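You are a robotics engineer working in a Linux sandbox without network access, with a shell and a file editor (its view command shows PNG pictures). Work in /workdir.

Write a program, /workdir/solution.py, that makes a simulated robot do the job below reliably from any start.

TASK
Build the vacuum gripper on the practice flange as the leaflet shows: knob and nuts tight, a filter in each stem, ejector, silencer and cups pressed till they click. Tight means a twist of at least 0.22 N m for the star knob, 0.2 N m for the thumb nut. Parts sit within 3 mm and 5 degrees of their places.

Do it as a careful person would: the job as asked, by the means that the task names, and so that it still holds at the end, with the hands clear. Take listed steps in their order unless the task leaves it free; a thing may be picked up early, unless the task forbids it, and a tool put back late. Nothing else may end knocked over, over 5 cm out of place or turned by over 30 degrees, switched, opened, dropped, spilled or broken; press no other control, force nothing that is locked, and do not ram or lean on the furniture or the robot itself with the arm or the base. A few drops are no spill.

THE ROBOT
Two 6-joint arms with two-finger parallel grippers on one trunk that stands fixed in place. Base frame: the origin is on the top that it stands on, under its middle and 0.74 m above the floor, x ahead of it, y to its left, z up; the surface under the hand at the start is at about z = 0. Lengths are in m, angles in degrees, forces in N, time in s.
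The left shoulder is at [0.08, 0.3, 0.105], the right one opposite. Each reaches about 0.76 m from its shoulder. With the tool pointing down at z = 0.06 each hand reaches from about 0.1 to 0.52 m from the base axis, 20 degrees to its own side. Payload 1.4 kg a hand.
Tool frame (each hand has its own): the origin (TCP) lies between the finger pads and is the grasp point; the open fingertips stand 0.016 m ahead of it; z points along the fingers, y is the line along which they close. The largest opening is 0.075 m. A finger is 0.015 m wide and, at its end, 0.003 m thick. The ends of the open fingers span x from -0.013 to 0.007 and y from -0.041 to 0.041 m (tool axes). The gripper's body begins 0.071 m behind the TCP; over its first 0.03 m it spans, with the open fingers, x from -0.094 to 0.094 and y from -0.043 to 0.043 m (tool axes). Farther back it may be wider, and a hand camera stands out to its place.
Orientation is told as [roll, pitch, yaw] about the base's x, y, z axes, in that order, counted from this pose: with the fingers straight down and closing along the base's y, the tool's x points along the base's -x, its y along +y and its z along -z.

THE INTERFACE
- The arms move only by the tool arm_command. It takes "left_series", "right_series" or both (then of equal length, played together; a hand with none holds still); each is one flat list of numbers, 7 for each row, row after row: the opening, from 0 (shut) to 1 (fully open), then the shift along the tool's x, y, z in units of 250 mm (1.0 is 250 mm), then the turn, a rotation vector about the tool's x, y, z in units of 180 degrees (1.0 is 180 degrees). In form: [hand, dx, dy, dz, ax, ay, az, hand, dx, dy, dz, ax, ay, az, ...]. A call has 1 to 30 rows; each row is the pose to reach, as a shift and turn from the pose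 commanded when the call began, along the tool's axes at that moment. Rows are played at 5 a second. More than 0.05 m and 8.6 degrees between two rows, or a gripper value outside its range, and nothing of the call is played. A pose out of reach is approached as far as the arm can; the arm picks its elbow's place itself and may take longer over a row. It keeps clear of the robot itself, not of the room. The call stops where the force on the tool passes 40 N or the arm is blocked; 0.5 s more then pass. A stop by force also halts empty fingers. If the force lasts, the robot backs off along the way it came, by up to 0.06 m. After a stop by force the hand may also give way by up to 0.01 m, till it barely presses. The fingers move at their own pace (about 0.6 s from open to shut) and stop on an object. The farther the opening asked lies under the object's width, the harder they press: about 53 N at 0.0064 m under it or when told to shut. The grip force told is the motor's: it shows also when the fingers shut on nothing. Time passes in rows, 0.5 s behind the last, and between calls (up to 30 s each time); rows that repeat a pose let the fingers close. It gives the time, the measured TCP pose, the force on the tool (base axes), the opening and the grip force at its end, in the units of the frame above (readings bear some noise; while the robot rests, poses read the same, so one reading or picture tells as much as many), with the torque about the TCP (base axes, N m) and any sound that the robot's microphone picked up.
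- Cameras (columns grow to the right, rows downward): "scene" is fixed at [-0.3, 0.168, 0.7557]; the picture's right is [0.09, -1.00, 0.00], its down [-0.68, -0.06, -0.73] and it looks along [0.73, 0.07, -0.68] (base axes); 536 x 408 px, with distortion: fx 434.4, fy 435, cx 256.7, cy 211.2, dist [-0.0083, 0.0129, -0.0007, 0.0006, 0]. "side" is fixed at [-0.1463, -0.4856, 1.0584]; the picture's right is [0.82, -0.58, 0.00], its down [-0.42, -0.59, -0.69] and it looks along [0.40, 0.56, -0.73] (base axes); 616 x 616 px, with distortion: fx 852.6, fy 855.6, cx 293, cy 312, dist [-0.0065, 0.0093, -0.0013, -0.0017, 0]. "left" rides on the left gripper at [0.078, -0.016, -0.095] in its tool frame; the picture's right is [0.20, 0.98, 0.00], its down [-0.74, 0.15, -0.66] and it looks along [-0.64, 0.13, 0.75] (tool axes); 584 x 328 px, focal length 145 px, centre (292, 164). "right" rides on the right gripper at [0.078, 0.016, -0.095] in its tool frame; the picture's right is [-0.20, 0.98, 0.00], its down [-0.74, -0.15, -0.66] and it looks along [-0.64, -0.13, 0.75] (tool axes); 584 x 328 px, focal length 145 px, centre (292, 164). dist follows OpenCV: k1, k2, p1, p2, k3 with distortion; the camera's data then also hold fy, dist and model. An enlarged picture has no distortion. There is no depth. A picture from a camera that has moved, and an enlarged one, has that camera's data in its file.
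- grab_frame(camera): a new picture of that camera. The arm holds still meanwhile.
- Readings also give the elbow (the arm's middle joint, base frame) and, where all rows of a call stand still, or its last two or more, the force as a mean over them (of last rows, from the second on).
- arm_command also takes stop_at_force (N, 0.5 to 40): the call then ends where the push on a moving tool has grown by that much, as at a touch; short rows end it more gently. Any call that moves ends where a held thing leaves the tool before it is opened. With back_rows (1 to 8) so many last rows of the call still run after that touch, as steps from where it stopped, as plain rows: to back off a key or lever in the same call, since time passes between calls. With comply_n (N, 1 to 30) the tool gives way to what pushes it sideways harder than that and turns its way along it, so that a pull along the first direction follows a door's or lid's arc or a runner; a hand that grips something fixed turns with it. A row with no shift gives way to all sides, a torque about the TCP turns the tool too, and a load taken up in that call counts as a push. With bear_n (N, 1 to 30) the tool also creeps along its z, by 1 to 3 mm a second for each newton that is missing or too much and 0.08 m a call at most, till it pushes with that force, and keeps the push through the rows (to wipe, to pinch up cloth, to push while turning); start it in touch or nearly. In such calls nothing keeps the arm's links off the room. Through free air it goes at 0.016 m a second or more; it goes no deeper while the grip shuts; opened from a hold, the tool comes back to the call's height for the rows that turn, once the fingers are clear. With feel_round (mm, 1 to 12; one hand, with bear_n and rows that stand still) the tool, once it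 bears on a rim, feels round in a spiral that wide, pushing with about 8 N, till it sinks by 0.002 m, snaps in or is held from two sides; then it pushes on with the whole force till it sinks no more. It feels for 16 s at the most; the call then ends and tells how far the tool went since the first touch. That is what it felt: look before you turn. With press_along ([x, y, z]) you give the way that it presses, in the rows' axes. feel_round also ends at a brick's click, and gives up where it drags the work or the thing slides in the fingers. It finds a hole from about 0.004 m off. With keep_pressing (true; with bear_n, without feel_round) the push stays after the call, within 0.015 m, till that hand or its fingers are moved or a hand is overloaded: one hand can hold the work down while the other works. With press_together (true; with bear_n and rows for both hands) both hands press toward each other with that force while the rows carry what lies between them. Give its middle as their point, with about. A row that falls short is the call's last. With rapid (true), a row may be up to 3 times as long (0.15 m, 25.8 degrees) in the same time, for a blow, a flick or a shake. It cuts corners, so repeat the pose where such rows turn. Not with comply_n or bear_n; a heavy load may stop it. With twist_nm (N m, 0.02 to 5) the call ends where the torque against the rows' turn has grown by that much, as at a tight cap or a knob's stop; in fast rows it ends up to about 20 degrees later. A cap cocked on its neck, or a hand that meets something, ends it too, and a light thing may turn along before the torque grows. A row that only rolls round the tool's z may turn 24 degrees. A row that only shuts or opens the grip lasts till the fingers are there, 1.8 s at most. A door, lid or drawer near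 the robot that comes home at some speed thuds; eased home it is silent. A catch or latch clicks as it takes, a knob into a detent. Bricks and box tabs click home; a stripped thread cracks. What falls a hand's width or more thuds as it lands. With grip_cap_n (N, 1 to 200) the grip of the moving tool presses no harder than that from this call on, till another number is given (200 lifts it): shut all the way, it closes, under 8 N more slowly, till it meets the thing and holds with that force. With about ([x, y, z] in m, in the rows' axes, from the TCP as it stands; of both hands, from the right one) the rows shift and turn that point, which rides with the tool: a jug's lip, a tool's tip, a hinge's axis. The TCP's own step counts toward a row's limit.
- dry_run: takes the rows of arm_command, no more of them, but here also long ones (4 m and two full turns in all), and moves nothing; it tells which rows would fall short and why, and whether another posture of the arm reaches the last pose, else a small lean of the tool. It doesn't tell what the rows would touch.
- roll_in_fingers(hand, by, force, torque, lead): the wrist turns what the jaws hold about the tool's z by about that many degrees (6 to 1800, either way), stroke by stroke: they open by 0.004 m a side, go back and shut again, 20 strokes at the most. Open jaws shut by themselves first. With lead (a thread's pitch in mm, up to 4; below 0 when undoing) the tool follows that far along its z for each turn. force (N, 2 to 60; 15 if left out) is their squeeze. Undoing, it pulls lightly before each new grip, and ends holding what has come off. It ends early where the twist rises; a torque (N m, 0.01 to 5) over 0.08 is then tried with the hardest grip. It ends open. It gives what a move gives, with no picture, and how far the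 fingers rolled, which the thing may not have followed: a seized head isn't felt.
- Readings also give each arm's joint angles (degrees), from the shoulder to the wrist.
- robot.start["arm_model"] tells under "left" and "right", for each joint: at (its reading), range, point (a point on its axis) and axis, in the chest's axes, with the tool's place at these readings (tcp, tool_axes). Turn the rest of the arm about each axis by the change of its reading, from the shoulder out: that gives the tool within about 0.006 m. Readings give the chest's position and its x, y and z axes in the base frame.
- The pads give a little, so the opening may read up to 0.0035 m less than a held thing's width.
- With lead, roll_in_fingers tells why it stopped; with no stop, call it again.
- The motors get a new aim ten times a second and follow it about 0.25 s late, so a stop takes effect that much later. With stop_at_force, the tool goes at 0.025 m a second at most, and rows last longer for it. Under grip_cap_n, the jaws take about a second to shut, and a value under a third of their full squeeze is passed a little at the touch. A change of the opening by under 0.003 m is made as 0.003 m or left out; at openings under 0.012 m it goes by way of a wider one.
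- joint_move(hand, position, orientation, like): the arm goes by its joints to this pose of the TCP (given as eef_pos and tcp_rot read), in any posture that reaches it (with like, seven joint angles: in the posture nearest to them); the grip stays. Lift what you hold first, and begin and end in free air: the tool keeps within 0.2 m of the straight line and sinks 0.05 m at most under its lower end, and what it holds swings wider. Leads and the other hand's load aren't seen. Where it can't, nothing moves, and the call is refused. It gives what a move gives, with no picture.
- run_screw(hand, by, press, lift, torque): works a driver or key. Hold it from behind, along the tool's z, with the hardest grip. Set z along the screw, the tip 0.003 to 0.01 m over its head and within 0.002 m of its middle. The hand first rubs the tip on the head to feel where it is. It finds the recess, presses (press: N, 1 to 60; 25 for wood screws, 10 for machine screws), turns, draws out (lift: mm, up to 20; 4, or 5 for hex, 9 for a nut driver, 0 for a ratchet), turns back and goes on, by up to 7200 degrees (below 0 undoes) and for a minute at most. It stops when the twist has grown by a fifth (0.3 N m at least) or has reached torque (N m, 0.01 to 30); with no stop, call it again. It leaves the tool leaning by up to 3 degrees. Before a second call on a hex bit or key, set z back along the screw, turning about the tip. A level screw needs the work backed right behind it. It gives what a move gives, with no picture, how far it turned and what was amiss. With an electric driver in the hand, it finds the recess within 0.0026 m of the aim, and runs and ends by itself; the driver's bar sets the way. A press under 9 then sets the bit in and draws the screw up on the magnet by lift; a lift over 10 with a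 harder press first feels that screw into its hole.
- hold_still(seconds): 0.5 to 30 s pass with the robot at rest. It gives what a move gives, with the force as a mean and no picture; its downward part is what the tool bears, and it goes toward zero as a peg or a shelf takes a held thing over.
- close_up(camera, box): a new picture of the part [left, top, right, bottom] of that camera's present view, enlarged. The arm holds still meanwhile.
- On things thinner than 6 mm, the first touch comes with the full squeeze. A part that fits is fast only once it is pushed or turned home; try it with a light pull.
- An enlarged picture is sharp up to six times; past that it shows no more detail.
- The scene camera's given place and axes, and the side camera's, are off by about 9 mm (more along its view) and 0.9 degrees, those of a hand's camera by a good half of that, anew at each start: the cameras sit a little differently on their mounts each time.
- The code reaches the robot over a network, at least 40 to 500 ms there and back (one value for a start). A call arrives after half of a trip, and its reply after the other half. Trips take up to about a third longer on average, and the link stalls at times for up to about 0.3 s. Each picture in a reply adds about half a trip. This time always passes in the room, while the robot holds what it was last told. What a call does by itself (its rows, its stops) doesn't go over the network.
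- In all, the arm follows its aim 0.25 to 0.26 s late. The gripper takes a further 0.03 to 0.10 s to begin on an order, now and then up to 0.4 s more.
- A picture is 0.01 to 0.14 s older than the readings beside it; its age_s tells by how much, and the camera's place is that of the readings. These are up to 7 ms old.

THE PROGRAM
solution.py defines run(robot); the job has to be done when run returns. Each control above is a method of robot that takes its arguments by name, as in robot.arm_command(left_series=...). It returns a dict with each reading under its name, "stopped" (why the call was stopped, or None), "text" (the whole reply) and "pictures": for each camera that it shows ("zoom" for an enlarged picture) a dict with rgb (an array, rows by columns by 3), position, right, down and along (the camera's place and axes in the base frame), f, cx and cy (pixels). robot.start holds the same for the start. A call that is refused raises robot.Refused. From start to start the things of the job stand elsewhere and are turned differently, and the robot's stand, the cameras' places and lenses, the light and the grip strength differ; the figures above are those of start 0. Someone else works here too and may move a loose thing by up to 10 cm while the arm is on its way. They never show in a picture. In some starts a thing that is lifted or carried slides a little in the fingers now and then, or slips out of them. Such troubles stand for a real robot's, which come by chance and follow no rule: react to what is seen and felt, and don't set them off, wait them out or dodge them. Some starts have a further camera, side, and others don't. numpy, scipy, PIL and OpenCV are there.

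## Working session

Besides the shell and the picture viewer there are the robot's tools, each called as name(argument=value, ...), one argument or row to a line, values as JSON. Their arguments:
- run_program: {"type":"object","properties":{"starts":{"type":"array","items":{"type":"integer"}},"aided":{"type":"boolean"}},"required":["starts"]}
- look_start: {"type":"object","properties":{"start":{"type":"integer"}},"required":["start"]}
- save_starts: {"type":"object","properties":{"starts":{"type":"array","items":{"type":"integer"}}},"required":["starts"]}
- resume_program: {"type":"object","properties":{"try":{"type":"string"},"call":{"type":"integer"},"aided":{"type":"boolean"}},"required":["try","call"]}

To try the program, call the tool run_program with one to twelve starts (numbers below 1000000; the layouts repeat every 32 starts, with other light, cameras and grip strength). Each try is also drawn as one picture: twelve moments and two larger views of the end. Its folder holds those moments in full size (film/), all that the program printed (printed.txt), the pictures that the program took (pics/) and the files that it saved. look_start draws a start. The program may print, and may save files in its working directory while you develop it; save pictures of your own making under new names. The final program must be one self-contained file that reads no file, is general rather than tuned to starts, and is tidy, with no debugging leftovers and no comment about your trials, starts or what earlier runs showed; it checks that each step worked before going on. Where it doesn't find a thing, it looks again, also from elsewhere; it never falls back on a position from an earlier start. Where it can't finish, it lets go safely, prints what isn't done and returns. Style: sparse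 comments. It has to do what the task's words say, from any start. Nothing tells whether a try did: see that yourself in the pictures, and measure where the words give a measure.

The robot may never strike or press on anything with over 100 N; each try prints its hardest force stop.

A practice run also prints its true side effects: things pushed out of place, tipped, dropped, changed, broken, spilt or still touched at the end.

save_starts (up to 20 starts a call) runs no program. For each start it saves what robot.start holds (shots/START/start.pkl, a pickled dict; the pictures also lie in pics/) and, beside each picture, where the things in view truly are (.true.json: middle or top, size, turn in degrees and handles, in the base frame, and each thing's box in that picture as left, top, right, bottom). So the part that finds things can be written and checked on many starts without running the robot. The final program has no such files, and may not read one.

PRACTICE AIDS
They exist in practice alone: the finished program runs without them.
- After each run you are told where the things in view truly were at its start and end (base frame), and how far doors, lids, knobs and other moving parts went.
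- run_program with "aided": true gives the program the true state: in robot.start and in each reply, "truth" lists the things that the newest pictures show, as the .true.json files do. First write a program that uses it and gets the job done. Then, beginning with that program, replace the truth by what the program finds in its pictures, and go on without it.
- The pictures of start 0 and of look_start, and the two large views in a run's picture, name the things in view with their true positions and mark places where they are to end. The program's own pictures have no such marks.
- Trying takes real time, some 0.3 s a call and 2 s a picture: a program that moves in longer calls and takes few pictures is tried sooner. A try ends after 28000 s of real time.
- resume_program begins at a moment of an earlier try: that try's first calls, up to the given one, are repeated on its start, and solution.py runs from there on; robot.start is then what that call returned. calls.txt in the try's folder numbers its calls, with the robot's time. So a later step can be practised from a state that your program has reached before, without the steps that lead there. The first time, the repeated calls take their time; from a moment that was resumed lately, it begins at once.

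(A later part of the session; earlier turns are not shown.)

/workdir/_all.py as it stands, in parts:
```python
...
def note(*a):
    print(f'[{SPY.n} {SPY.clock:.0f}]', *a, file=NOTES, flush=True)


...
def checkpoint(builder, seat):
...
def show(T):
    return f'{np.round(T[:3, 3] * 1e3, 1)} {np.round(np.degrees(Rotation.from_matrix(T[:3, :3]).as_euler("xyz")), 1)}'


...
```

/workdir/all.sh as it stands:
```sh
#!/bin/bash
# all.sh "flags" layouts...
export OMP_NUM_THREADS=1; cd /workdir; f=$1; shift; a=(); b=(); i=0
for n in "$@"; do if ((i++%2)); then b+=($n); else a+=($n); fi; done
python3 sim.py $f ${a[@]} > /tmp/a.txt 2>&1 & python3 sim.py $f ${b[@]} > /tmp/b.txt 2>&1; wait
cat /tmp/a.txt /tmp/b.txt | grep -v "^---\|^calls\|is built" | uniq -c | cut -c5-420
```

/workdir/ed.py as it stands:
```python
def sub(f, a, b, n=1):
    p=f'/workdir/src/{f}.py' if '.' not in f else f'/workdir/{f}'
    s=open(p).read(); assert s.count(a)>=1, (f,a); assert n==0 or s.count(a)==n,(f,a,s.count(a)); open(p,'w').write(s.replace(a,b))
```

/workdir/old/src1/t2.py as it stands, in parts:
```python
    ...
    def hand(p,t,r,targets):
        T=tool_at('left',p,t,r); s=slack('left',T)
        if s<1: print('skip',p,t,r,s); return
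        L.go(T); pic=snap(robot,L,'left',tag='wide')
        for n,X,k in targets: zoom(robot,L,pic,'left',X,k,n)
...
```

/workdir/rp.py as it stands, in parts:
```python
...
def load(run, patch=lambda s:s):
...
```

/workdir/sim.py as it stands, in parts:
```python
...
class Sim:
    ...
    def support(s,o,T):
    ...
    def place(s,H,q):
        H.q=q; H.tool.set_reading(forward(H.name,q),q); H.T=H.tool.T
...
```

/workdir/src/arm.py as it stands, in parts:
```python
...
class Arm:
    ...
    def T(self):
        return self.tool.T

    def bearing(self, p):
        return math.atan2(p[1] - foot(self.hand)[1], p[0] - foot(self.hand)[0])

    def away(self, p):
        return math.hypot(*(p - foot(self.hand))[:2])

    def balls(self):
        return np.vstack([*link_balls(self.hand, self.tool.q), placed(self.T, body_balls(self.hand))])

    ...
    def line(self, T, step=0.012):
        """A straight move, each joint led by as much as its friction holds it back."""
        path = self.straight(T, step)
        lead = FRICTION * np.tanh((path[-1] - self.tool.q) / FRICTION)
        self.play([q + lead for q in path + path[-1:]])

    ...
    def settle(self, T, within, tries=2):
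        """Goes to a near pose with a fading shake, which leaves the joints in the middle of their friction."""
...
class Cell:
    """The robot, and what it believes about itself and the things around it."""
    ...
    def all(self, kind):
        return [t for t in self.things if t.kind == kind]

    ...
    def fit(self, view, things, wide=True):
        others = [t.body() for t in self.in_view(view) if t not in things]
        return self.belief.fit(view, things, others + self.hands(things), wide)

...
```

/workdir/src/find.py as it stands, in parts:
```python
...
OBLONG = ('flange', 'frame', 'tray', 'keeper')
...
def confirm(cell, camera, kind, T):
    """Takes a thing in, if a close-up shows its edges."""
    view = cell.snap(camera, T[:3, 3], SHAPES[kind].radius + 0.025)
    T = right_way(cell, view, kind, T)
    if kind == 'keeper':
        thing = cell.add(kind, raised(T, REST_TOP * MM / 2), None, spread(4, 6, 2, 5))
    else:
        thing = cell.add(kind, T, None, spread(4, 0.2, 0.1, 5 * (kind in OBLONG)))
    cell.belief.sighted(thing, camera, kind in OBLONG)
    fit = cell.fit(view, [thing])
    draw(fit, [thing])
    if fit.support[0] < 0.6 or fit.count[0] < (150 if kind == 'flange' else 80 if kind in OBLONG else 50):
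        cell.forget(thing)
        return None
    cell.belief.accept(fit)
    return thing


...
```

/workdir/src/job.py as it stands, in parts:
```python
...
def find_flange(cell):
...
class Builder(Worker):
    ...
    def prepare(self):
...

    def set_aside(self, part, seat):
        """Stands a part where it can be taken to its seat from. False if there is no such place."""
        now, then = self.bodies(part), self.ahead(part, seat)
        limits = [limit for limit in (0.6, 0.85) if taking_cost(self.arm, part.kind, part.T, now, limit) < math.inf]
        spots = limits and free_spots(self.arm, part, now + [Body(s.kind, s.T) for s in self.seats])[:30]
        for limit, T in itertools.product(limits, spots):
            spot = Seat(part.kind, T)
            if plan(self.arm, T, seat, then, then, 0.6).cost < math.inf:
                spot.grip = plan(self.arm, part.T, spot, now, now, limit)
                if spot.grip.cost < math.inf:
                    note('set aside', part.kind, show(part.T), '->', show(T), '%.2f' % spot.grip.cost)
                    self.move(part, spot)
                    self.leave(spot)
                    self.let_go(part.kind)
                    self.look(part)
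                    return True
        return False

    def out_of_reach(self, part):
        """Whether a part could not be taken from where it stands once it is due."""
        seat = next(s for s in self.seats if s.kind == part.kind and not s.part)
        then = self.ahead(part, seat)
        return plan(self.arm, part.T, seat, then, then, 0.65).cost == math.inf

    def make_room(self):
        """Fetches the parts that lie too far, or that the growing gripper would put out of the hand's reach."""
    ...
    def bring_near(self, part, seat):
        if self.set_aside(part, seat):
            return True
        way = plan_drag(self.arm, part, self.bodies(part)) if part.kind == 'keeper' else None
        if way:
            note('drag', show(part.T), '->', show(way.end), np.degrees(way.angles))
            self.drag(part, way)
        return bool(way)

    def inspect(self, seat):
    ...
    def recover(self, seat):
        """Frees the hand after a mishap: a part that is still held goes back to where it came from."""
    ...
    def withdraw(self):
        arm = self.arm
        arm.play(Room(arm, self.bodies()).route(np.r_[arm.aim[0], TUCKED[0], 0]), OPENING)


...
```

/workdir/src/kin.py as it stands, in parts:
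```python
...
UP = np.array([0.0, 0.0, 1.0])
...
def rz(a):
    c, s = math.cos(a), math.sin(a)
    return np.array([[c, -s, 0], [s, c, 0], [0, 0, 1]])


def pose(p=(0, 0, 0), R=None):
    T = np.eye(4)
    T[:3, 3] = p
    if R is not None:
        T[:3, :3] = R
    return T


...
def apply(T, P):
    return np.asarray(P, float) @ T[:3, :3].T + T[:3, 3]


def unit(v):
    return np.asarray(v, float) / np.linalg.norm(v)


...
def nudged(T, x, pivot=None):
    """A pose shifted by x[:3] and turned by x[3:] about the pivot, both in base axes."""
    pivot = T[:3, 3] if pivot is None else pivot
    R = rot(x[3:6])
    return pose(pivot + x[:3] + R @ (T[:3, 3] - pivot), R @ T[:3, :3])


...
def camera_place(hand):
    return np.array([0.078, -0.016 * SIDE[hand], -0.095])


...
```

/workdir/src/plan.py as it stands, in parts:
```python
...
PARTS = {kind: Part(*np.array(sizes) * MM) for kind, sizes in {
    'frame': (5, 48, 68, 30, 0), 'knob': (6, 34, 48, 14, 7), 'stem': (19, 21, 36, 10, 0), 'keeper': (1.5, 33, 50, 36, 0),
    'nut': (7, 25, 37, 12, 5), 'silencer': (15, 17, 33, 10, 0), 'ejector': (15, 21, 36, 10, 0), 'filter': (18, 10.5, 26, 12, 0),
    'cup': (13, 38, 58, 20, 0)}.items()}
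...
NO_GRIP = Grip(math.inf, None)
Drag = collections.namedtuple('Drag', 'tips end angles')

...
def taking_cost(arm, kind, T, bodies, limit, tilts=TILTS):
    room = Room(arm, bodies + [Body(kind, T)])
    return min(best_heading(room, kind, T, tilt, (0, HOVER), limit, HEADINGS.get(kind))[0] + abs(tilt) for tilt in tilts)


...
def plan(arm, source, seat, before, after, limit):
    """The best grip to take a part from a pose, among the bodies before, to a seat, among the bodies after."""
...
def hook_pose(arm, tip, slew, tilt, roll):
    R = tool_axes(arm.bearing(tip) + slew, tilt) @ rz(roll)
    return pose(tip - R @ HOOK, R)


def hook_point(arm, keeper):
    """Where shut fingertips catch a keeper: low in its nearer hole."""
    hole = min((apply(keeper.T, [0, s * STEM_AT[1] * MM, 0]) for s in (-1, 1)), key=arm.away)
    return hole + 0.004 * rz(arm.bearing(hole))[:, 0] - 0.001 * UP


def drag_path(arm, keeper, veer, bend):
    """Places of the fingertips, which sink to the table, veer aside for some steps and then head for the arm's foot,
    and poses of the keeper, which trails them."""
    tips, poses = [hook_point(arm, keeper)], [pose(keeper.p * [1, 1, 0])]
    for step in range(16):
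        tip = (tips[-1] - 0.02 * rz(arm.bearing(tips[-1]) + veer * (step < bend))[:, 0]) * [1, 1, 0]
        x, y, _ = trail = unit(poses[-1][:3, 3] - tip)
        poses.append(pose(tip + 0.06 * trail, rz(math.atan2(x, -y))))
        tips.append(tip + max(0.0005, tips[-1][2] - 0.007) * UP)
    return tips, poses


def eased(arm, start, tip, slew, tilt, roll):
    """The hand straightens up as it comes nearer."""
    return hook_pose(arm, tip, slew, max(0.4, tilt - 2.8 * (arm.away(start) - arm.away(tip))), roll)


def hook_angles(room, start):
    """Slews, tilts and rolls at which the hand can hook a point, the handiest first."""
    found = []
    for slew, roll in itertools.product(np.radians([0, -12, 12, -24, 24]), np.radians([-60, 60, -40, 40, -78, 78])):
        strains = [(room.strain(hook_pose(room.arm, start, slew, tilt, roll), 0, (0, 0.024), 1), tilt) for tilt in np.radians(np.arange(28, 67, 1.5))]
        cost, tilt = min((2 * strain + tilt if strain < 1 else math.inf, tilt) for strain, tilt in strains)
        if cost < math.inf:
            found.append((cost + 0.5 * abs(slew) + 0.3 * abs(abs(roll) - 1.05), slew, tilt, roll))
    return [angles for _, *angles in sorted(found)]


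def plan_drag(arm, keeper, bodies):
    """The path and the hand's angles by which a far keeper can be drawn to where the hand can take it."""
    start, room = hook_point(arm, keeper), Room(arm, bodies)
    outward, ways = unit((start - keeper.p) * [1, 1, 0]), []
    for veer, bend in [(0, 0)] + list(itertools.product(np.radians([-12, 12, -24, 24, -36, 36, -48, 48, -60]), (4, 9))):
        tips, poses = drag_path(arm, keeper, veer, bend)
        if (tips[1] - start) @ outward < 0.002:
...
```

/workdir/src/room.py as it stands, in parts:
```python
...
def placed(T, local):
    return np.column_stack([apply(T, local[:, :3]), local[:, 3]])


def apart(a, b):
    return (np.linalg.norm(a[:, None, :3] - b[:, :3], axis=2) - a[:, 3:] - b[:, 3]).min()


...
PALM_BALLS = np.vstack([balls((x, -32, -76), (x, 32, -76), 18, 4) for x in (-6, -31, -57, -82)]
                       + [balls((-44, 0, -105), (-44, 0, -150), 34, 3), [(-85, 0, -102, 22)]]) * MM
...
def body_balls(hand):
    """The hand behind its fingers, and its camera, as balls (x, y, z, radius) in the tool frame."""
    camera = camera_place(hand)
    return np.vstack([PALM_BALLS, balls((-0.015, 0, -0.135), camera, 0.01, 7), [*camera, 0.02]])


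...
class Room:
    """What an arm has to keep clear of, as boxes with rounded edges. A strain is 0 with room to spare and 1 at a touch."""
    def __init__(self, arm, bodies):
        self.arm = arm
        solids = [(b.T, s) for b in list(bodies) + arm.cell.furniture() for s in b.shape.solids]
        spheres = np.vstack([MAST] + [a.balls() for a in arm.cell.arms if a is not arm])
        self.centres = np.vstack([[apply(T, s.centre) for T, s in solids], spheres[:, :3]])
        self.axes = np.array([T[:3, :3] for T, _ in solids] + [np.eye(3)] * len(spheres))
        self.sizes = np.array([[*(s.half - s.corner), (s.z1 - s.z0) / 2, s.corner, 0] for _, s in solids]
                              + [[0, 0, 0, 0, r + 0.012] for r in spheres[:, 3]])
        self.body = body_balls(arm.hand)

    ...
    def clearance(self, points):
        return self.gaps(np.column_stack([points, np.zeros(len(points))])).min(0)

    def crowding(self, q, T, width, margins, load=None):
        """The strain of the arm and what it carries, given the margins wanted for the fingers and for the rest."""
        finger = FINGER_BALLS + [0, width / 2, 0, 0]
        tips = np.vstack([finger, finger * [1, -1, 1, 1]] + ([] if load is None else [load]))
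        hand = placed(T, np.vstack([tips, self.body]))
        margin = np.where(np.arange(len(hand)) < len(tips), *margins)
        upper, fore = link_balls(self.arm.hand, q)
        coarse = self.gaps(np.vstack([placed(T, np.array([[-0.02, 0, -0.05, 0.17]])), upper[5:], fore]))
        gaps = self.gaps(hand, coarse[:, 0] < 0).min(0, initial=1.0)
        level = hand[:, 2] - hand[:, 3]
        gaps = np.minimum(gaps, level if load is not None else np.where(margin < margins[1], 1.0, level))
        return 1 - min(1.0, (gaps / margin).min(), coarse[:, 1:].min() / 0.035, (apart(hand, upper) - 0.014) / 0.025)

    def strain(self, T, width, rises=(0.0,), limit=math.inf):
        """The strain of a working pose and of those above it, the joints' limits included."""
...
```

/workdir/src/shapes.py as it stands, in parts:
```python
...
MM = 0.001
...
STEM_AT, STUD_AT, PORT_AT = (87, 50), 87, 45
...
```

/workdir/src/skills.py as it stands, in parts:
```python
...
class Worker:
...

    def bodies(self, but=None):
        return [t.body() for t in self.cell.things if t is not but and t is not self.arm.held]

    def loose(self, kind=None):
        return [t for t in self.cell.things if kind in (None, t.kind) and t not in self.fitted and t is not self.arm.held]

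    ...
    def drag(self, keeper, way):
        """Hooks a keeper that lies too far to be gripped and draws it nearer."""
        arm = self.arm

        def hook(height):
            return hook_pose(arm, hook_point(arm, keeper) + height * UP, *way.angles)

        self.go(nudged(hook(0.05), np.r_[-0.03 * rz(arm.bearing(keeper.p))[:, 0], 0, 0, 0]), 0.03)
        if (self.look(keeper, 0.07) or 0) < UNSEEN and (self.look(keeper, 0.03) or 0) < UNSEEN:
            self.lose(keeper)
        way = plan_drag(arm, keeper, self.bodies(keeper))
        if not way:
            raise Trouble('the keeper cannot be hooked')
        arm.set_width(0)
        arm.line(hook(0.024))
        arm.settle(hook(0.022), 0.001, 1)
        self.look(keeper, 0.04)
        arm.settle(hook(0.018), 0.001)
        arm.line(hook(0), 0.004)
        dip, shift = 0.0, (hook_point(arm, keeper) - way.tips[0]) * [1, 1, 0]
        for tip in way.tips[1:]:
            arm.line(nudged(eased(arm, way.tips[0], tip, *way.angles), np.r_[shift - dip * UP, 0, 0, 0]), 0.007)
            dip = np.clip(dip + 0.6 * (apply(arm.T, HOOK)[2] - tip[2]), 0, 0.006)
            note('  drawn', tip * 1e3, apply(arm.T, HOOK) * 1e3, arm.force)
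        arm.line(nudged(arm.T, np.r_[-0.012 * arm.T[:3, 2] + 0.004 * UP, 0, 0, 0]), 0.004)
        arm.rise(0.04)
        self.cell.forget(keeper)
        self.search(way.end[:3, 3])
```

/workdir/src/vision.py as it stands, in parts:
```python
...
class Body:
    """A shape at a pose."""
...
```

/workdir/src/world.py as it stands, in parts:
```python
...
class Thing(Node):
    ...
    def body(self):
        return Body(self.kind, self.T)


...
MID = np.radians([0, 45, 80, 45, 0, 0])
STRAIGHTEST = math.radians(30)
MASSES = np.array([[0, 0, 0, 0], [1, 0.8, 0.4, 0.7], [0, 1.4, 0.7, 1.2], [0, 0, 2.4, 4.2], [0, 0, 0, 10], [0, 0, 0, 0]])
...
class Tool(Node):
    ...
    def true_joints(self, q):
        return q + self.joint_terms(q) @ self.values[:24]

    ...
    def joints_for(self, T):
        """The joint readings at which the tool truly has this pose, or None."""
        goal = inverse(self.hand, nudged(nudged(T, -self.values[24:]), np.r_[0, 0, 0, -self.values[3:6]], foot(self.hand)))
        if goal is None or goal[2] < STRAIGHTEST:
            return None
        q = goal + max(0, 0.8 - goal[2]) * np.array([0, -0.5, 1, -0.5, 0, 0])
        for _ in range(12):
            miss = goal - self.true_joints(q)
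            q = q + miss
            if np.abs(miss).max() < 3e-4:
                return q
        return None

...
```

View /workdir/v/top.png

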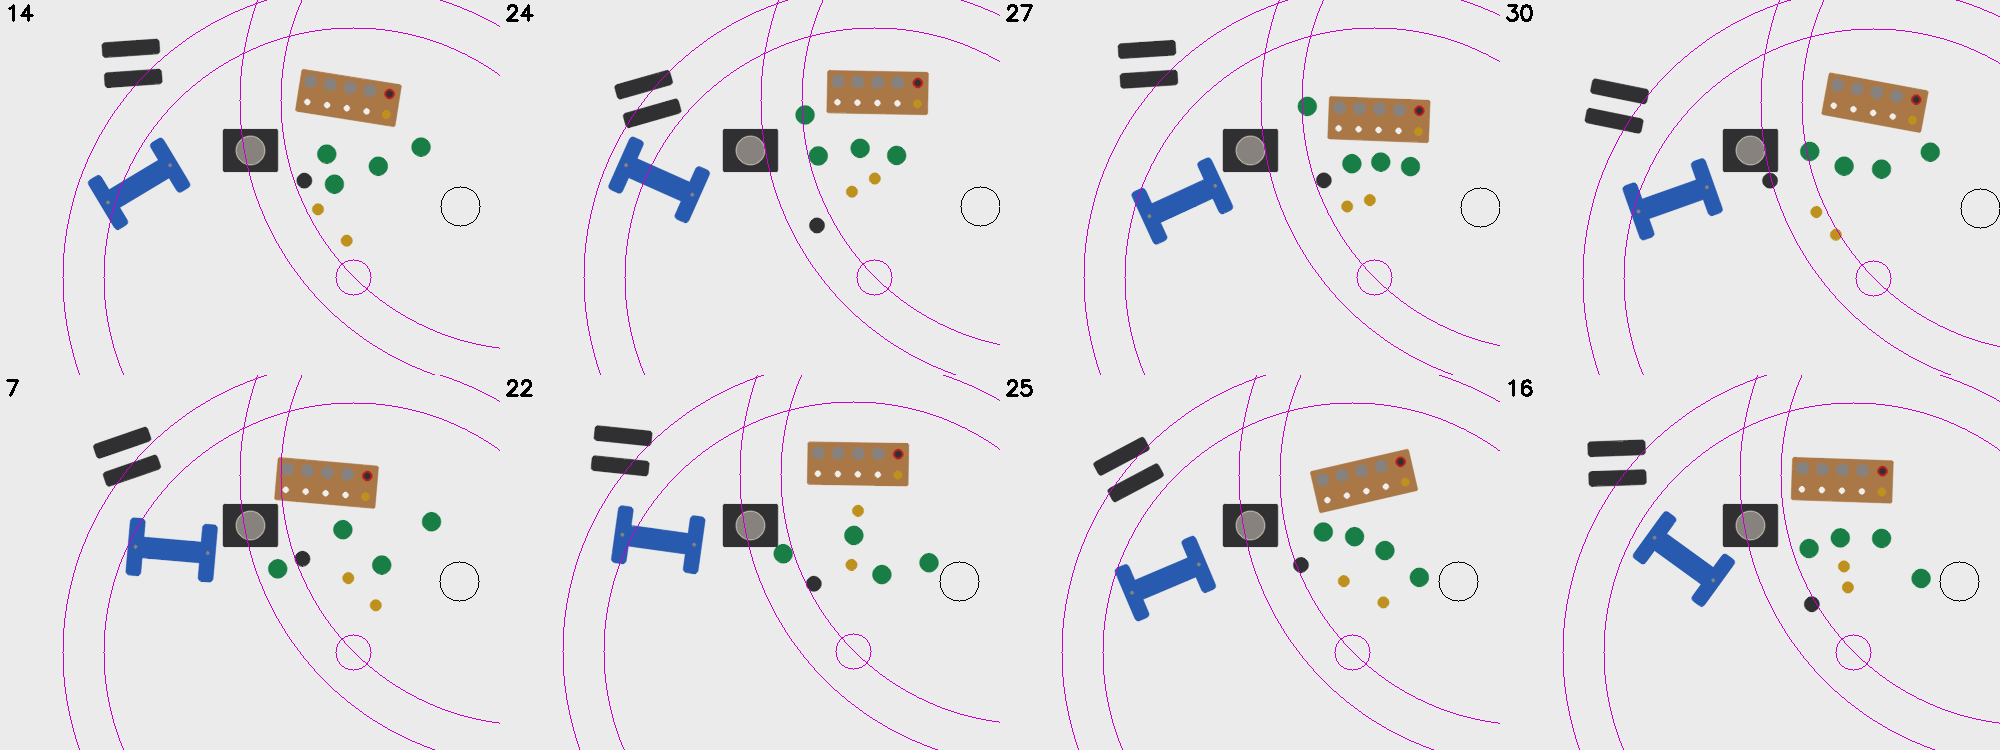

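```bash
cd /workdir; cp -r src old/src_043; cat > e.py <<'E'
from ed import sub
sub('room', '''    return np.vstack([PALM_BALLS, balls((-0.015, 0, -0.135), camera, 0.01, 7), [*camera, 0.02]])
''', '''    return np.vstack([PALM_BALLS, balls((-0.015, 0, -0.135), camera, 0.01, 7), [*camera, 0.019]])


def sole_balls(hand):
    """What meets the table first when the hand leans: the palm's corners, the fingers' heels and the camera."""
    corners = [(x, s * y, z, 0) for s in (-1, 1) for x, y, z in ((-94, 43, -71), (8, 43, -71), (-91, 23, -51))]
    return np.vstack([np.array(corners) * MM, [*camera_place(hand), 0.0145]])
''')
sub('room', "self.body = body_balls(arm.hand)", "self.body, self.sole = body_balls(arm.hand), sole_balls(arm.hand)")
sub('room', '''        gaps = self.gaps(hand, coarse[:, 0] < 0).min(0, initial=1.0)
        level = hand[:, 2] - hand[:, 3]
        gaps = np.minimum(gaps, level if load is not None else np.where(margin < margins[1], 1.0, level))
        return 1 - min(1.0, (gaps / margin).min(), coarse[:, 1:].min() / 0.035, (apart(hand, upper) - 0.014) / 0.025)''',
'''        gaps = self.gaps(hand, coarse[:, 0] < 0).min(0, initial=1.0)
        low = placed(T, self.sole) if load is None else hand
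        level = (low[:, 2] - low[:, 3]).min() / margins[1]
        return 1 - min(1.0, (gaps / margin).min(), level, coarse[:, 1:].min() / 0.035, (apart(hand, upper) - 0.014) / 0.025)''')
sub('world', "STRAIGHTEST = math.radians(30)", "STRAIGHTEST = math.radians(22)")
sub('world', '''        for _ in range(12):
            miss = goal - self.true_joints(q)
            q = q + miss
''', '''        for turn in range(24):
            miss = goal - self.true_joints(q)
            q = q + (miss if turn < 5 else miss / 2)
''')
s=open('src/plan.py').read()
s=s[:s.index('def hook_point')]+'''def hook_point(arm, keeper):
    """Where shut fingertips catch a keeper: in its nearer hole."""
    hole = min((apply(keeper.T, [0, s * STEM_AT[1] * MM, 0]) for s in (-1, 1)), key=arm.away)
    return hole + 0.001 * rz(arm.bearing(hole))[:, 0] + 0.003 * UP


def drag_path(arm, keeper, veer, bend):
    """Places of the fingertips, which sink to the table, veer aside for some steps and then head for the arm's foot,
    and poses of the keeper, which trails them."""
    tips, poses = [hook_point(arm, keeper)], [pose(keeper.p * [1, 1, 0])]
    for step in range(16):
        tip = (tips[-1] - 0.02 * rz(arm.bearing(tips[-1]) + veer * (step < bend))[:, 0]) * [1, 1, 0]
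        x, y, _ = trail = unit(poses[-1][:3, 3] - tip)
        poses.append(pose(tip + 0.06 * trail, rz(math.atan2(x, -y))))
        tips.append(tip + max(0.0005, tips[-1][2] - 0.007) * UP)
    return tips, poses


def eased(arm, start, tip, slew, tilt, roll):
    """The hand straightens up as it comes nearer."""
    return hook_pose(arm, tip, slew, math.asin(max(0.4, math.sin(tilt) - 2.6 * (arm.away(start) - arm.away(tip)))), roll)


def hook_angles(room, start):
    """Slews, tilts and rolls at which the hand can hook a point, the handiest first."""
    found = []
    for slew, roll in itertools.product(np.radians([0, -12, 12, -24, 24]), np.radians([-60, 60, -40, 40, -78, 78, -92, 92])):
        strains = [(room.strain(hook_pose(room.arm, start, slew, tilt, roll), 0, (0, 0.024), 1), tilt) for tilt in np.radians(np.arange(28, 73, 1.5))]
        cost, tilt = min((2 * strain + tilt if strain < 1 else math.inf, tilt) for strain, tilt in strains)
        if cost < math.inf:
            found.append((cost + 0.5 * abs(slew) + 0.3 * abs(abs(roll) - 1.05), slew, tilt, roll))
    return [angles for _, *angles in sorted(found)]


def plan_drag(arm, keeper, bodies, play):
    """The path and the hand's angles by which a far keeper can be drawn to where the hand can take it,
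    even if it comes to lie turned by the play (degrees) and that many millimetres short."""
    start, room = hook_point(arm, keeper), Room(arm, bodies)
    outward, ways = unit((start - keeper.p) * [1, 1, 0]), []
    for veer, bend in [(0, 0)] + list(itertools.product(np.radians([-12, 12, -24, 24, -36, 36, -48, 48, -60]), (4, 9))):
        tips, poses = drag_path(arm, keeper, veer, bend)
        if (tips[1] - start) @ outward < 0.002:
            continue
        swept = np.array([apply(T, [[0, y, 0.005] for y in (-0.055, 0, 0.06)]) for T in poses])
        margins = np.minimum.accumulate(room.clearance(swept[3:].reshape(-1, 3)).reshape(-1, 3).min(1))
        ways += [(0.3 * abs(veer) + 0.03 * n - 10 * min(margins[n - 3], 0.05), tips[:n + 1], poses[n])
                 for n in range(4, len(tips), 2) if margins[n - 3] > 0.027 and arm.away(poses[n][:3, 3]) < 0.61]
    choices = hook_angles(room, start)
    for limit, (_, tips, end) in itertools.product((0.6, 0.9), sorted(ways, key=lambda way: way[0]) if choices else []):
        short = play * MM * rz(arm.bearing(end[:3, 3]))[:, 0]
        ends = [end] + [nudged(end, np.r_[short, 0, 0, math.radians(s * play)]) for s in (-1, 1)]
        if all(taking_cost(arm, 'keeper', T, bodies, 0.6 if T is end else 0.8, np.radians([16, 28, 35, 41, 45])) < math.inf for T in ends):
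            for angles in choices:
                if all(room.strain(eased(arm, start, tip, *angles), 0) < limit for tip in tips[:1:-2]):
                    return Drag(tips, end, angles, play)
    return None
'''
s=s.replace("Drag = collections.namedtuple('Drag', 'tips end angles')","Drag = collections.namedtuple('Drag', 'tips end angles play')")
open('src/plan.py','w').write(s)
sub('skills', "way = plan_drag(arm, keeper, self.bodies(keeper))\n", "way = plan_drag(arm, keeper, self.bodies(keeper), way.play / 2)\n")
sub('skills', "arm.line(hook(0.024))\n        arm.settle(hook(0.022), 0.001, 1)", "arm.line(hook(0.022))\n        arm.settle(hook(0.02), 0.001, 1)")
sub('skills', "arm.settle(hook(0.018), 0.001)", "arm.settle(hook(0.015), 0.001)")
sub('job', '''    def set_aside(self, part, seat):
        """Stands a part where it can be taken to its seat from. False if there is no such place."""''',
'''    def set_aside(self, part, seat, reserved=()):
        """Stands a part where it can be taken to its seat from. False if there is no such place."""''')
sub('job', "now + [Body(s.kind, s.T) for s in self.seats])[:30]", "now + [Body(s.kind, s.T) for s in self.seats] + list(reserved))[:30]")
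sub('job', '''        if self.set_aside(part, seat):
            return True
        way = plan_drag(self.arm, part, self.bodies(part)) if part.kind == 'keeper' else None
        if way:
            note('drag', show(part.T), '->', show(way.end), np.degrees(way.angles))
            self.drag(part, way)
        return bool(way)
''', '''        return self.set_aside(part, seat) or part.kind == 'keeper' and self.draw_near(part)

    def draw_near(self, keeper):
        """Drags a keeper, or clears the frame out of its way. False if neither can be done."""
        for play in (18, 0):
            way = plan_drag(self.arm, keeper, self.bodies(keeper), play)
            if way:
                note('drag', show(keeper.T), '->', show(way.end), np.degrees(way.angles), play)
                self.drag(keeper, way)
                return True
            for frame in self.loose('frame'):
                way = plan_drag(self.arm, keeper, self.bodies(keeper, frame), play)
                lane = way and [Body('keeper', pose(tip, way.end[:3, :3] @ rz(turn))) for tip in way.tips for turn in (0, 1.5)]
                if way and self.set_aside(frame, self.seats[0], lane):
                    return True
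        return False
''')
sub('skills', '''    def bodies(self, but=None):
        return [t.body() for t in self.cell.things if t is not but and t is not self.arm.held]''', '''    def bodies(self, *but):
        return [t.body() for t in self.cell.things if t not in but and t is not self.arm.held]''')
sub('find', '''    if fit.support[0] < 0.6 or fit.count[0] < (150 if kind == 'flange' else 80 if kind in OBLONG else 50):''',
'''    twice = any(np.linalg.norm(t.p - fit.bodies[0].T[:3, 3]) < 0.02 for t in cell.all(kind)[:-1])
    if twice or fit.support[0] < 0.6 or fit.count[0] < (150 if kind == 'flange' else 80 if kind in OBLONG else 50):''')
E
python3 e.py; cat > src/y.py <<'E'


def main(robot):
    cell = Cell(robot); b = Builder(cell, find_flange(cell)); b.prepare(); checkpoint(b, b.seats[0])
    for _ in range(3):
        try:
            b.make_room(); break
        except Trouble as t:
            print(t); note('TROUBLE', t); b.recover(b.seats[7])
    print('left out of reach:', [(t.kind, show(t.T)) for t in b.loose() if t.kind in PARTS and b.out_of_reach(t)])
    b.withdraw()
E
time X=y ./all.sh mock 14 27 24 30 7 22 25 16 0 9 15 18 | cut -c1-260; for n in 14 27 24 30 7 22 25 16 0 9 15 18; do echo $n; grep "drag \|set aside" /tmp/s/$n/notes.txt | cut -c1-200; done
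```

```text
  1 left out of reach: []
  1 14: sim 148s pics 25 aside 3 drags 2 troubles 0 BAD ['frame', 'knob', 'stem', 'stem', 'stem', 'stem', 'keeper', 'keeper', 'nut', 'nut', 'silencer', 'ejector', 'filter', 'filter', 'filter', 'filter', 'cup', 'cup', 'cup', 'cup'] ['[51] touch body table']
  1 left out of reach: []
  1 24: sim 118s pics 21 aside 2 drags 2 troubles 0 BAD ['frame', 'knob', 'stem', 'stem', 'stem', 'stem', 'keeper', 'keeper', 'nut', 'nut', 'silencer', 'ejector', 'filter', 'filter', 'filter', 'filter', 'cup', 'cup', 'cup', 'cup'] []
  1 left out of reach: []
  1 7: sim 176s pics 30 aside 4 drags 2 troubles 0 BAD ['frame', 'knob', 'stem', 'stem', 'stem', 'stem', 'keeper', 'keeper', 'nut', 'nut', 'silencer', 'ejector', 'filter', 'filter', 'filter', 'filter', 'cup', 'cup', 'cup', 'cup'] []
  1 left out of reach: []
  1 25: sim 123s pics 20 aside 2 drags 2 troubles 0 BAD ['frame', 'knob', 'stem', 'stem', 'stem', 'stem', 'keeper', 'keeper', 'nut', 'nut', 'silencer', 'ejector', 'filter', 'filter', 'filter', 'filter', 'cup', 'cup', 'cup', 'cup'] []
  1 left out of reach: []
  1 0: sim 140s pics 25 aside 3 drags 2 troubles 0 BAD ['frame', 'knob', 'stem', 'stem', 'stem', 'stem', 'keeper', 'keeper', 'nut', 'nut', 'silencer', 'ejector', 'filter', 'filter', 'filter', 'filter', 'cup', 'cup', 'cup', 'cup'] []
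  1 left out of reach: []
  1 15: sim 166s pics 30 aside 4 drags 2 troubles 0 BAD ['frame', 'knob', 'stem', 'stem', 'stem', 'stem', 'keeper', 'keeper', 'nut', 'nut', 'silencer', 'ejector', 'filter', 'filter', 'filter', 'filter', 'cup', 'cup', 'cup', 'cup'] []
  1 left out of reach: [('keeper', '[834. 302.  12.] [  0.   0. -41.]')]
  1 27: sim 93s pics 19 aside 2 drags 1 troubles 0 BAD ['frame', 'knob', 'stem', 'stem', 'stem', 'stem', 'keeper', 'keeper', 'nut', 'nut', 'silencer', 'ejector', 'filter', 'filter', 'filter', 'filter', 'cup', 'cup', 'cup', 'cup'] []
  1 left out of reach: []
  1 30: sim 147s pics 26 aside 3 drags 2 troubles 0 BAD ['frame', 'knob', 'stem', 'stem', 'stem', 'stem', 'keeper', 'keeper', 'nut', 'nut', 'silencer', 'ejector', 'filter', 'filter', 'filter', 'filter', 'cup', 'cup', 'cup', 'cup'] []
  1 left out of reach: [('cup', '[85. 21.  0.] [   0.    0. -135.]')]
  1 22: sim 102s pics 15 aside 1 drags 2 troubles 0 BAD ['frame', 'knob', 'stem', 'stem', 'stem', 'stem', 'keeper', 'keeper', 'nut', 'nut', 'silencer', 'ejector', 'filter', 'filter', 'filter', 'filter', 'cup', 'cup', 'cup', 'cup'] []
  1 left out of reach: []
  1 16: sim 121s pics 21 aside 2 drags 2 troubles 0 BAD ['frame', 'knob', 'stem', 'stem', 'stem', 'stem', 'keeper', 'keeper', 'nut', 'nut', 'silencer', 'ejector', 'filter', 'filter', 'filter', 'filter', 'cup', 'cup', 'cup', 'cup'] []
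  1 left out of reach: []
  1 9: sim 139s pics 25 aside 3 drags 2 troubles 0 BAD ['frame', 'knob', 'stem', 'stem', 'stem', 'stem', 'keeper', 'keeper', 'nut', 'nut', 'silencer', 'ejector', 'filter', 'filter', 'filter', 'filter', 'cup', 'cup', 'cup', 'cup'] []
  1 left out of reach: []
  1 18: sim 143s pics 25 aside 3 drags 2 troubles 0 BAD ['frame', 'knob', 'stem', 'stem', 'stem', 'stem', 'keeper', 'keeper', 'nut', 'nut', 'silencer', 'ejector', 'filter', 'filter', 'filter', 'filter', 'cup', 'cup', 'cup', 'cup'] []
14
[9 9] drag [774. 337.  12.] [  0.   0. -41.] -> [642.  304.5   0. ] [ 0.   0.  94.9] [  0.  55. -60.] 18
[28 41] set aside keeper [639.6 303.    0. ] [ 0.   0.  94.2] -> [367.8 430.    0. ] [  0.    0.  112.9] 0.25
[44 64] drag [829. 290.  12.] [  0.   0. -41.] -> [665.8 289.1   0. ] [ 0.   0.  88.9] [-12.   68.5 -78. ] 18
[65 99] set aside keeper [663.4 289.4   0. ] [ 0.   0.  88.8] -> [388.9 578.5   0. ] [  0.    0.  130.3] 0.31
[81 122] set aside nut [136.3 250.   -0. ] [0. 0. 0.] -> [304.2 323.9   0. ] [0.  0.  5.6] 1.42
27
[12 13] set aside frame [516. 498.   0.] [   0.    0. -110.] -> [443.7 508.4   0. ] [   0.     0.  -151.5] 0.18
[28 37] drag [780. 349.  12.] [  0.   0. -41.] -> [657.  354.4   0. ] [ 0.   0.  77.7] [  0.   56.5 -60. ] 18
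[47 68] set aside keeper [647.6 292.9   0. ] [  0.    0.  103.4] -> [317.1 338.1   0. ] [ 0.   0.  98.4] 0.48
24
[10 10] drag [717. 400.  12.] [  0.   0. -29.] -> [637.3 383.9   0. ] [ 0.   0.  98.5] [  0.  43. -60.] 18
[27 38] set aside keeper [635.1 382.3   0. ] [ 0.   0.  98.2] -> [359.8 423.1   0. ] [  0.    0.  112.3] 0.51
[43 60] drag [780. 366.  12.] [  0.   0. -29.] -> [658.7 345.8   0. ] [ 0.   0.  88.9] [  0.   59.5 -60. ] 18
[62 92] set aside keeper [655.8 344.8   0. ] [ 0.   0.  88.5] -> [380.8 571.6   0. ] [  0.    0.  130.3] 0.93
30
[10 10] set aside frame [535. 511.   0.] [   0.    0. -115.] -> [400.7 549.6   0. ] [   0.     0.  -143.8] 0.21
[26 33] drag [768. 479.  12.] [  0.   0. -56.] -> [629.5 431.3   0. ] [  0.    0.  104.8] [  0.   56.5 -60. ] 18
[45 64] set aside keeper [627.4 429.9   0. ] [  0.    0.  104.8] -> [359.6 379.6   0. ] [  0.    0.  104.9] 0.19
[61 85] drag [809. 420.  12.] [  0.   0. -56.] -> [629.5 388.4   0. ] [ 0.   0.  98.7] [  0.   62.5 -60. ] 18
[82 120] set aside keeper [628.7 387.9   0. ] [ 0.   0.  98.8] -> [170.9 102.3   0. ] [   0.     0.  -175.7] 0.49
7
[9 9] drag [746. 369.  12.] [  0.   0. -26.] -> [663.5 333.6   0. ] [  0.    0.  103.3] [  0.   50.5 -60. ] 18
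[26 38] set aside keeper [660.8 331.1   0. ] [  0.    0.  101.9] -> [430.6 536.4   0. ] [  0.    0.  122.5] 0.33
[42 61] drag [810. 338.  12.] [  0.   0. -26.] -> [650.8 311.1   0. ] [ 0.   0.  93.1] [-24.  61.  78.] 18
[64 101] set aside keeper [649.9 310.4   0. ] [ 0.   0.  91.8] -> [282.2 387.9   0. ] [  0.    0.  111.6] 0.22
[80 124] set aside nut [103.8 183.4  -0. ] [0. 0. 0.] -> [133.8  27.2   0. ] [  0.    0.  -74.9] 0.83
[96 149] set aside filter [452.6 140.2   4. ] [   0.    0. -140.] -> [239.9 -78.8   0. ] [  0.    0.  -64.6] 0.27
22
[9 10] drag [774. 380.  12.] [  0.   0. -51.] -> [645.8 306.    0. ] [  0.    0.  115.9] [  0.   53.5 -60. ] 18
[28 42] drag [820. 324.  12.] [  0.   0. -51.] -> [652.1 246.2   0. ] [  0.    0.  103.9] [-12.   53.5  92. ] 18
[49 78] set aside cup [348. 253.   0.] [   0.    0. -133.] -> [324.3 345.4   0. ] [0.  0.  9.7] 0.15
25
[9 9] drag [718. 381.  12.] [  0.   0. -17.] -> [642.2 343.5   0. ] [  0.    0.  105.9] [  0.  46. -60.] 18
[26 38] set aside keeper [640.4 340.9   0. ] [  0.    0.  104.3] -> [365.9 513.1   0. ] [  0.    0.  124.9] 0.21
[42 60] drag [787. 360.  12.] [  0.   0. -17.] -> [633.2 314.2   0. ] [ 0.   0.  95.2] [  0.   62.5 -60. ] 18
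[64 98] set aside keeper [632.5 312.8   0. ] [ 0.   0.  94.4] -> [281.  343.4   0. ] [  0.    0.  101.1] 0.59
16
[10 9] drag [758. 405.  12.] [  0.   0. -43.] -> [635.6 323.7   0. ] [  0.    0.  118.2] [  0.  52. -60.] 18
[27 38] set aside keeper [663.  353.8   0. ] [  0.    0.  110.3] -> [388.5 578.5   0. ] [  0.    0.  130.3] 0.30
[43 61] drag [810. 356.  12.] [  0.   0. -43.] -> [636.8 318.3   0. ] [ 0.   0.  94.1] [  0.   62.5 -60. ] 18
[64 96] set aside keeper [636.1 317.3   0. ] [ 0.   0.  93.6] -> [239.8 430.2   0. ] [  0.    0.  125.9] 0.73
0
[9 10] drag [754. 437.  12.] [  0.   0. -47.] -> [657.9 399.9   0. ] [  0.    0.  104.9] [  0.   50.5 -60. ] 18
[26 38] set aside keeper [655.1 397.9   0. ] [  0.    0.  104.2] -> [387.8 451.4   0. ] [  0.    0.  114.8] 0.24
[42 61] drag [803. 384.  12.] [  0.   0. -47.] -> [667.3 346.9   0. ] [ 0.   0.  97.9] [  0.   62.5 -60. ] 18
[61 92] set aside keeper [664.1 345.3   0. ] [ 0.   0.  97.5] -> [387.6 578.7   0. ] [  0.    0.  130.4] 0.25
[77 115] set aside cup [334. 231.   0.] [   0.    0. -146.] -> [303.2 324.    0. ] [0.  0.  5.6] 0.15
9
[9 9] drag [760. 388.  12.] [  0.   0. -55.] -> [630.6 314.8   0. ] [  0.    0.  116.3] [  0.   50.5 -60. ] 18
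[26 38] set aside keeper [663.6 330.8   0. ] [  0.    0.  116.5] -> [430.1 493.6   0. ] [  0.    0.  117.6] 0.36
[42 61] drag [802. 329.  12.] [  0.   0. -55.] -> [663.4 283.7   0. ] [  0.    0.  102.6] [  0.  61. -60.] 18
[61 92] set aside knob [350. 221.   0.] [   0.    0. -117.] -> [303.1 323.7   0. ] [0.  0.  5.6] 0.30
[77 114] set aside nut [175.3 246.8  -0. ] [0. 0. 0.] -> [260.5 408.4   0. ] [ 0.   0.  28.4] 0.75
15
[9 10] drag [738. 387.  12.] [  0.   0. -30.] -> [654.1 339.2   0. ] [  0.    0.  107.6] [  0.  49. -60.] 18
[26 38] set aside keeper [650.3 347.9   0. ] [  0.    0.  102.7] -> [430.2 493.6   0. ] [  0.    0.  117.6] 0.64
[42 61] drag [800. 351.  12.] [  0.   0. -30.] -> [635.9 309.8   0. ] [ 0.  0. 94.] [  0.  61. -78.] 18
[63 96] set aside keeper [638.1 334.9   0. ] [ 0.   0.  88.3] -> [281.8 345.    0. ] [  0.    0.  101.5] 0.90
[79 119] set aside cup [372. 216.   0.] [   0.    0. -146.] -> [260.5 451.    0. ] [ 0.  0. 37.] 0.18
[95 141] set aside filter [457.3 137.4   4. ] [   0.    0. -140.] -> [324.4 132.9   0. ] [  0.    0.  -32.3] 0.27
18
[9 9] drag [751. 401.  12.] [  0.   0. -40.] -> [660.8 354.4   0. ] [  0.   0. 107.] [  0.   50.5 -60. ] 18
[26 38] set aside keeper [657.9 349.2   0. ] [  0.    0.  110.3] -> [430.6 536.    0. ] [  0.    0.  122.5] 0.36
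[42 61] drag [806. 355.  12.] [  0.   0. -40.] -> [634.8 316.3   0. ] [ 0.   0.  94.1] [  0.   62.5 -60. ] 18
[63 95] set aside keeper [634.1 315.2   0. ] [ 0.   0.  93.5] -> [260.8 409.    0. ] [  0.    0.  118.5] 0.47
[79 117] set aside cup [312. 228.   0.] [  0.   0. -99.] -> [217.8  27.2   0. ] [  0.    0.  -59.9] 0.15
real	1m18.839s
user	2m25.240s
sys	0m0.371s
```

```bash
cd /workdir; cat > src/z.py <<'E'


def main(robot):
    cell = Cell(robot); b = Builder(cell, find_flange(cell)); b.prepare(); arm = b.arm
    ks = sorted(b.loose('keeper'), key=lambda t: arm.away(t.p)); k = ks[1]
    room = Room(arm, b.bodies(*ks, *b.loose('frame'))); start = hook_point(arm, k); print(start, arm.away(start))
    for slew, roll in itertools.product([0, -12, 12, -24], [-60, 60, -78, 78, -92, 92, -105, 105]):
        out = []
        for tilt in range(60, 75, 2):
            T = hook_pose(arm, start, *np.radians([slew, tilt, roll])); q = arm.tool.joints_for(T)
            low = placed(T, room.sole)
            out.append('--' if q is None else '%.2f(e%.0f l%.0f)' % (room.strain(T, 0), np.degrees(q[2]), (low[:, 2] - low[:, 3]).min() * 1e3))
        print(slew, roll, *out)
    print(np.degrees(hook_angles(room, start))); print(plan_drag(arm, k, b.bodies(*ks, *b.loose('frame')), 0))
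E
X=z python3 sim.py mock 27 | cut -c1-200
```

```text
--- 27
[0.8  0.26 0.01] 0.7430580093497341
0 -60 -- inf(e22 l18) 3.20(e32 l15) 3.28(e38 l12) 3.36(e43 l9) 3.45(e46 l6) 3.54(e49 l2) 3.63(e52 l-1)
0 60 -- inf(e22 l5) 6.60(e32 l1) 6.77(e38 l-3) 6.95(e43 l-7) 7.11(e46 l-12) 7.27(e49 l-16) 7.42(e52 l-20)
0 -78 inf(e27 l19) 3.05(e34 l16) 3.09(e40 l12) 3.13(e44 l9) 3.18(e47 l6) 3.23(e50 l3) 3.29(e52 l-1) 3.35(e54 l-4)
0 78 inf(e27 l19) 8.04(e34 l16) 8.15(e40 l12) 8.25(e44 l9) 8.34(e47 l6) 8.43(e50 l3) 8.51(e52 l-1) 8.59(e54 l-4)
0 -92 2.80(e36 l16) 2.81(e41 l13) 2.81(e44 l10) 2.83(e48 l6) 2.85(e50 l3) 2.87(e52 l-0) 2.90(e54 l-3) 2.94(e55 l-7)
0 92 8.77(e36 l16) 8.82(e41 l13) 8.87(e44 l10) 8.91(e48 l6) 8.94(e50 l3) 8.91(e52 l-0) 8.66(e54 l-3) 8.44(e55 l-7)
0 -105 2.47(e42 l-1) 2.45(e45 l-5) 2.43(e48 l-8) 2.42(e51 l-12) 2.42(e53 l-15) 2.42(e55 l-19) 2.43(e56 l-22) 2.44(e57 l-26)
0 105 8.57(e42 l-1) 8.64(e45 l-5) 8.71(e48 l-8) 8.76(e51 l-12) 8.81(e53 l-15) 8.86(e55 l-19) 8.89(e56 l-22) 8.92(e57 l-26)
-12 -60 -- -- -- -- -- inf(e30 l6) 2.26(e35 l2) 2.36(e39 l-1)
-12 60 inf(e23 l9) 6.24(e33 l5) 6.16(e39 l1) 6.08(e44 l-3) 6.01(e48 l-7) 5.95(e51 l-12) 5.90(e53 l-16) 5.86(e56 l-20)
-12 -78 -- -- -- -- inf(e29 l6) 1.98(e34 l3) 2.03(e38 l-1) 2.08(e41 l-4)
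-12 78 6.94(e37 l19) 6.94(e42 l16) 6.96(e46 l12) 6.98(e49 l9) 7.01(e52 l6) 7.05(e55 l3) 7.10(e57 l-1) 7.15(e58 l-4)
-12 -92 -- -- -- inf(e30 l6) 1.67(e35 l3) 1.68(e38 l-0) 1.70(e41 l-3) 1.73(e43 l-7)
-12 92 7.05(e43 l16) 7.14(e47 l13) 7.23(e50 l10) 7.33(e53 l6) 7.44(e55 l3) 7.51(e57 l-0) 7.25(e59 l-3) 7.00(e60 l-7)
-12 -105 -- inf(e25 l-5) inf(e32 l-8) 1.66(e36 l-12) 1.86(e39 l-15) 2.06(e42 l-19) 2.25(e44 l-22) 2.44(e45 l-26)
-12 105 7.05(e48 l-1) 7.11(e51 l-5) 7.18(e53 l-8) 7.26(e55 l-12) 7.35(e57 l-15) 7.44(e59 l-19) 7.55(e60 l-22) 7.66(e61 l-26)
12 -60 inf(e23 l22) 4.43(e33 l18) 4.50(e39 l15) 4.59(e44 l12) 4.67(e48 l9) 4.77(e51 l6) 4.84(e53 l2) 4.65(e56 l-1)
12 60 -- -- -- -- -- inf(e30 l-12) 6.43(e35 l-16) 6.61(e39 l-20)
12 -78 4.24(e37 l19) 4.28(e42 l16) 4.33(e46 l12) 4.38(e49 l9) 4.44(e52 l6) 4.51(e55 l3) 4.57(e57 l-1) 4.64(e58 l-4)
12 78 -- -- -- -- inf(e29 l6) 7.59(e34 l3) 7.69(e38 l-1) 7.77(e41 l-4)
12 -92 3.93(e43 l16) 3.95(e47 l13) 3.98(e50 l10) 4.01(e53 l6) 4.05(e55 l3) 4.09(e57 l-0) 4.13(e59 l-3) 4.18(e60 l-7)
12 92 -- -- -- inf(e30 l6) 8.24(e35 l3) 8.27(e38 l-0) 8.29(e41 l-3) 8.30(e43 l-7)
12 -105 3.49(e48 l-1) 3.50(e51 l-5) 3.50(e53 l-8) 3.51(e55 l-12) 3.53(e57 l-15) 3.55(e59 l-19) 3.58(e60 l-22) 3.61(e61 l-26)
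12 105 -- inf(e25 l-5) inf(e32 l-8) 8.38(e36 l-12) 8.11(e39 l-15) 8.11(e42 l-19) 8.15(e44 l-22) 8.18(e45 l-26)
-24 -60 -- -- -- -- -- -- -- --
-24 60 -- inf(e28 l5) 4.08(e35 l1) 3.99(e41 l-3) 3.90(e45 l-7) 3.82(e48 l-12) 3.75(e51 l-16) 3.69(e53 l-20)
-24 -78 -- -- -- -- -- -- -- --
-24 78 4.65(e34 l19) 4.64(e39 l16) 4.64(e44 l12) 4.65(e47 l9) 4.67(e50 l6) 4.70(e53 l3) 4.74(e55 l-1) 4.79(e56 l-4)
-24 -92 -- -- -- -- -- -- -- --
-24 92 4.68(e41 l16) 4.76(e45 l13) 4.85(e48 l10) 4.94(e51 l6) 5.05(e53 l3) 5.16(e55 l-0) 5.29(e57 l-3) 5.42(e58 l-7)
-24 -105 -- -- -- -- -- -- -- --
-24 105 inf(e45 l-1) inf(e48 l-5) 4.81(e51 l-8) 4.88(e53 l-12) 4.96(e55 l-15) 5.05(e57 l-19) 5.15(e58 l-22) 5.26(e59 l-26)
[]
None
calls 12 real 1 cpu 2
27: sim 13s pics 6 aside 0 drags 0 troubles 0 BAD ['frame', 'knob', 'stem', 'stem', 'stem', 'stem', 'keeper', 'keeper', 'nut', 'nut', 'silencer', 'ejector', 'filter', 'filter', 'filter', 'filter', 'cu
```

```bash
cd /workdir; rm -f v/*.png; ls shots/27/pics shots/27 2>/dev/null | head -20; python3 - <<'E'
import pickle,numpy as np,cv2
L=pickle.load(open('/workdir/leaf.pkl','rb')); print({n:np.round(T[:2,3]*1e3).tolist() for n,T in L.items()})
ims=[]
for n in (27,14):
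    st=pickle.load(open(f'/workdir/shots/{n}/start.pkl','rb'))
    for c in ('side','scene'):
        if c in st['pictures']:
            im=st['pictures'][c]['rgb'][:,:,::-1]; ims.append(cv2.resize(im,None,fx=616/im.shape[0],fy=616/im.shape[0]))
cv2.imwrite('/workdir/v/a.png',np.hstack(ims[:3]))
E
```

```text
shots/27:
pics
start.pkl

shots/27/pics:
000_left.json
000_left.png
000_left.true.json
000_right.json
000_right.png
000_right.true.json
000_scene.json
000_scene.png
000_scene.true.json
000_side.json
000_side.png
000_side.true.json
{0: [8.0, 284.0], 1: [-4.0, 288.0], 2: [-24.0, 276.0], 3: [8.0, 280.0], 4: [-8.0, 276.0], 5: [24.0, 272.0], 6: [-4.0, 288.0], 7: [24.0, 264.0], 8: [0.0, 288.0], 9: [0.0, 288.0], 10: [-4.0, 276.0], 11: [12.0, 288.0], 12: [-52.0, 280.0], 13: [32.0, 280.0], 14: [24.0, 288.0], 15: [16.0, 268.0], 16: [24.0, 272.0], 17: [84.0, 284.0], 18: [12.0, 296.0], 19: [36.0, 280.0], 20: [80.0, 292.0], 21: [28.0, 280.0], 22: [8.0, 292.0], 23: [-12.0, 276.0], 24: [16.0, 284.0], 25: [28.0, 276.0], 26: [0.0, 292.0], 27: [68.0, 240.0], 28: [24.0, 280.0], 29: [4.0, 288.0], 30: [-56.0, 288.0], 31: [68.0, 256.0]}
```

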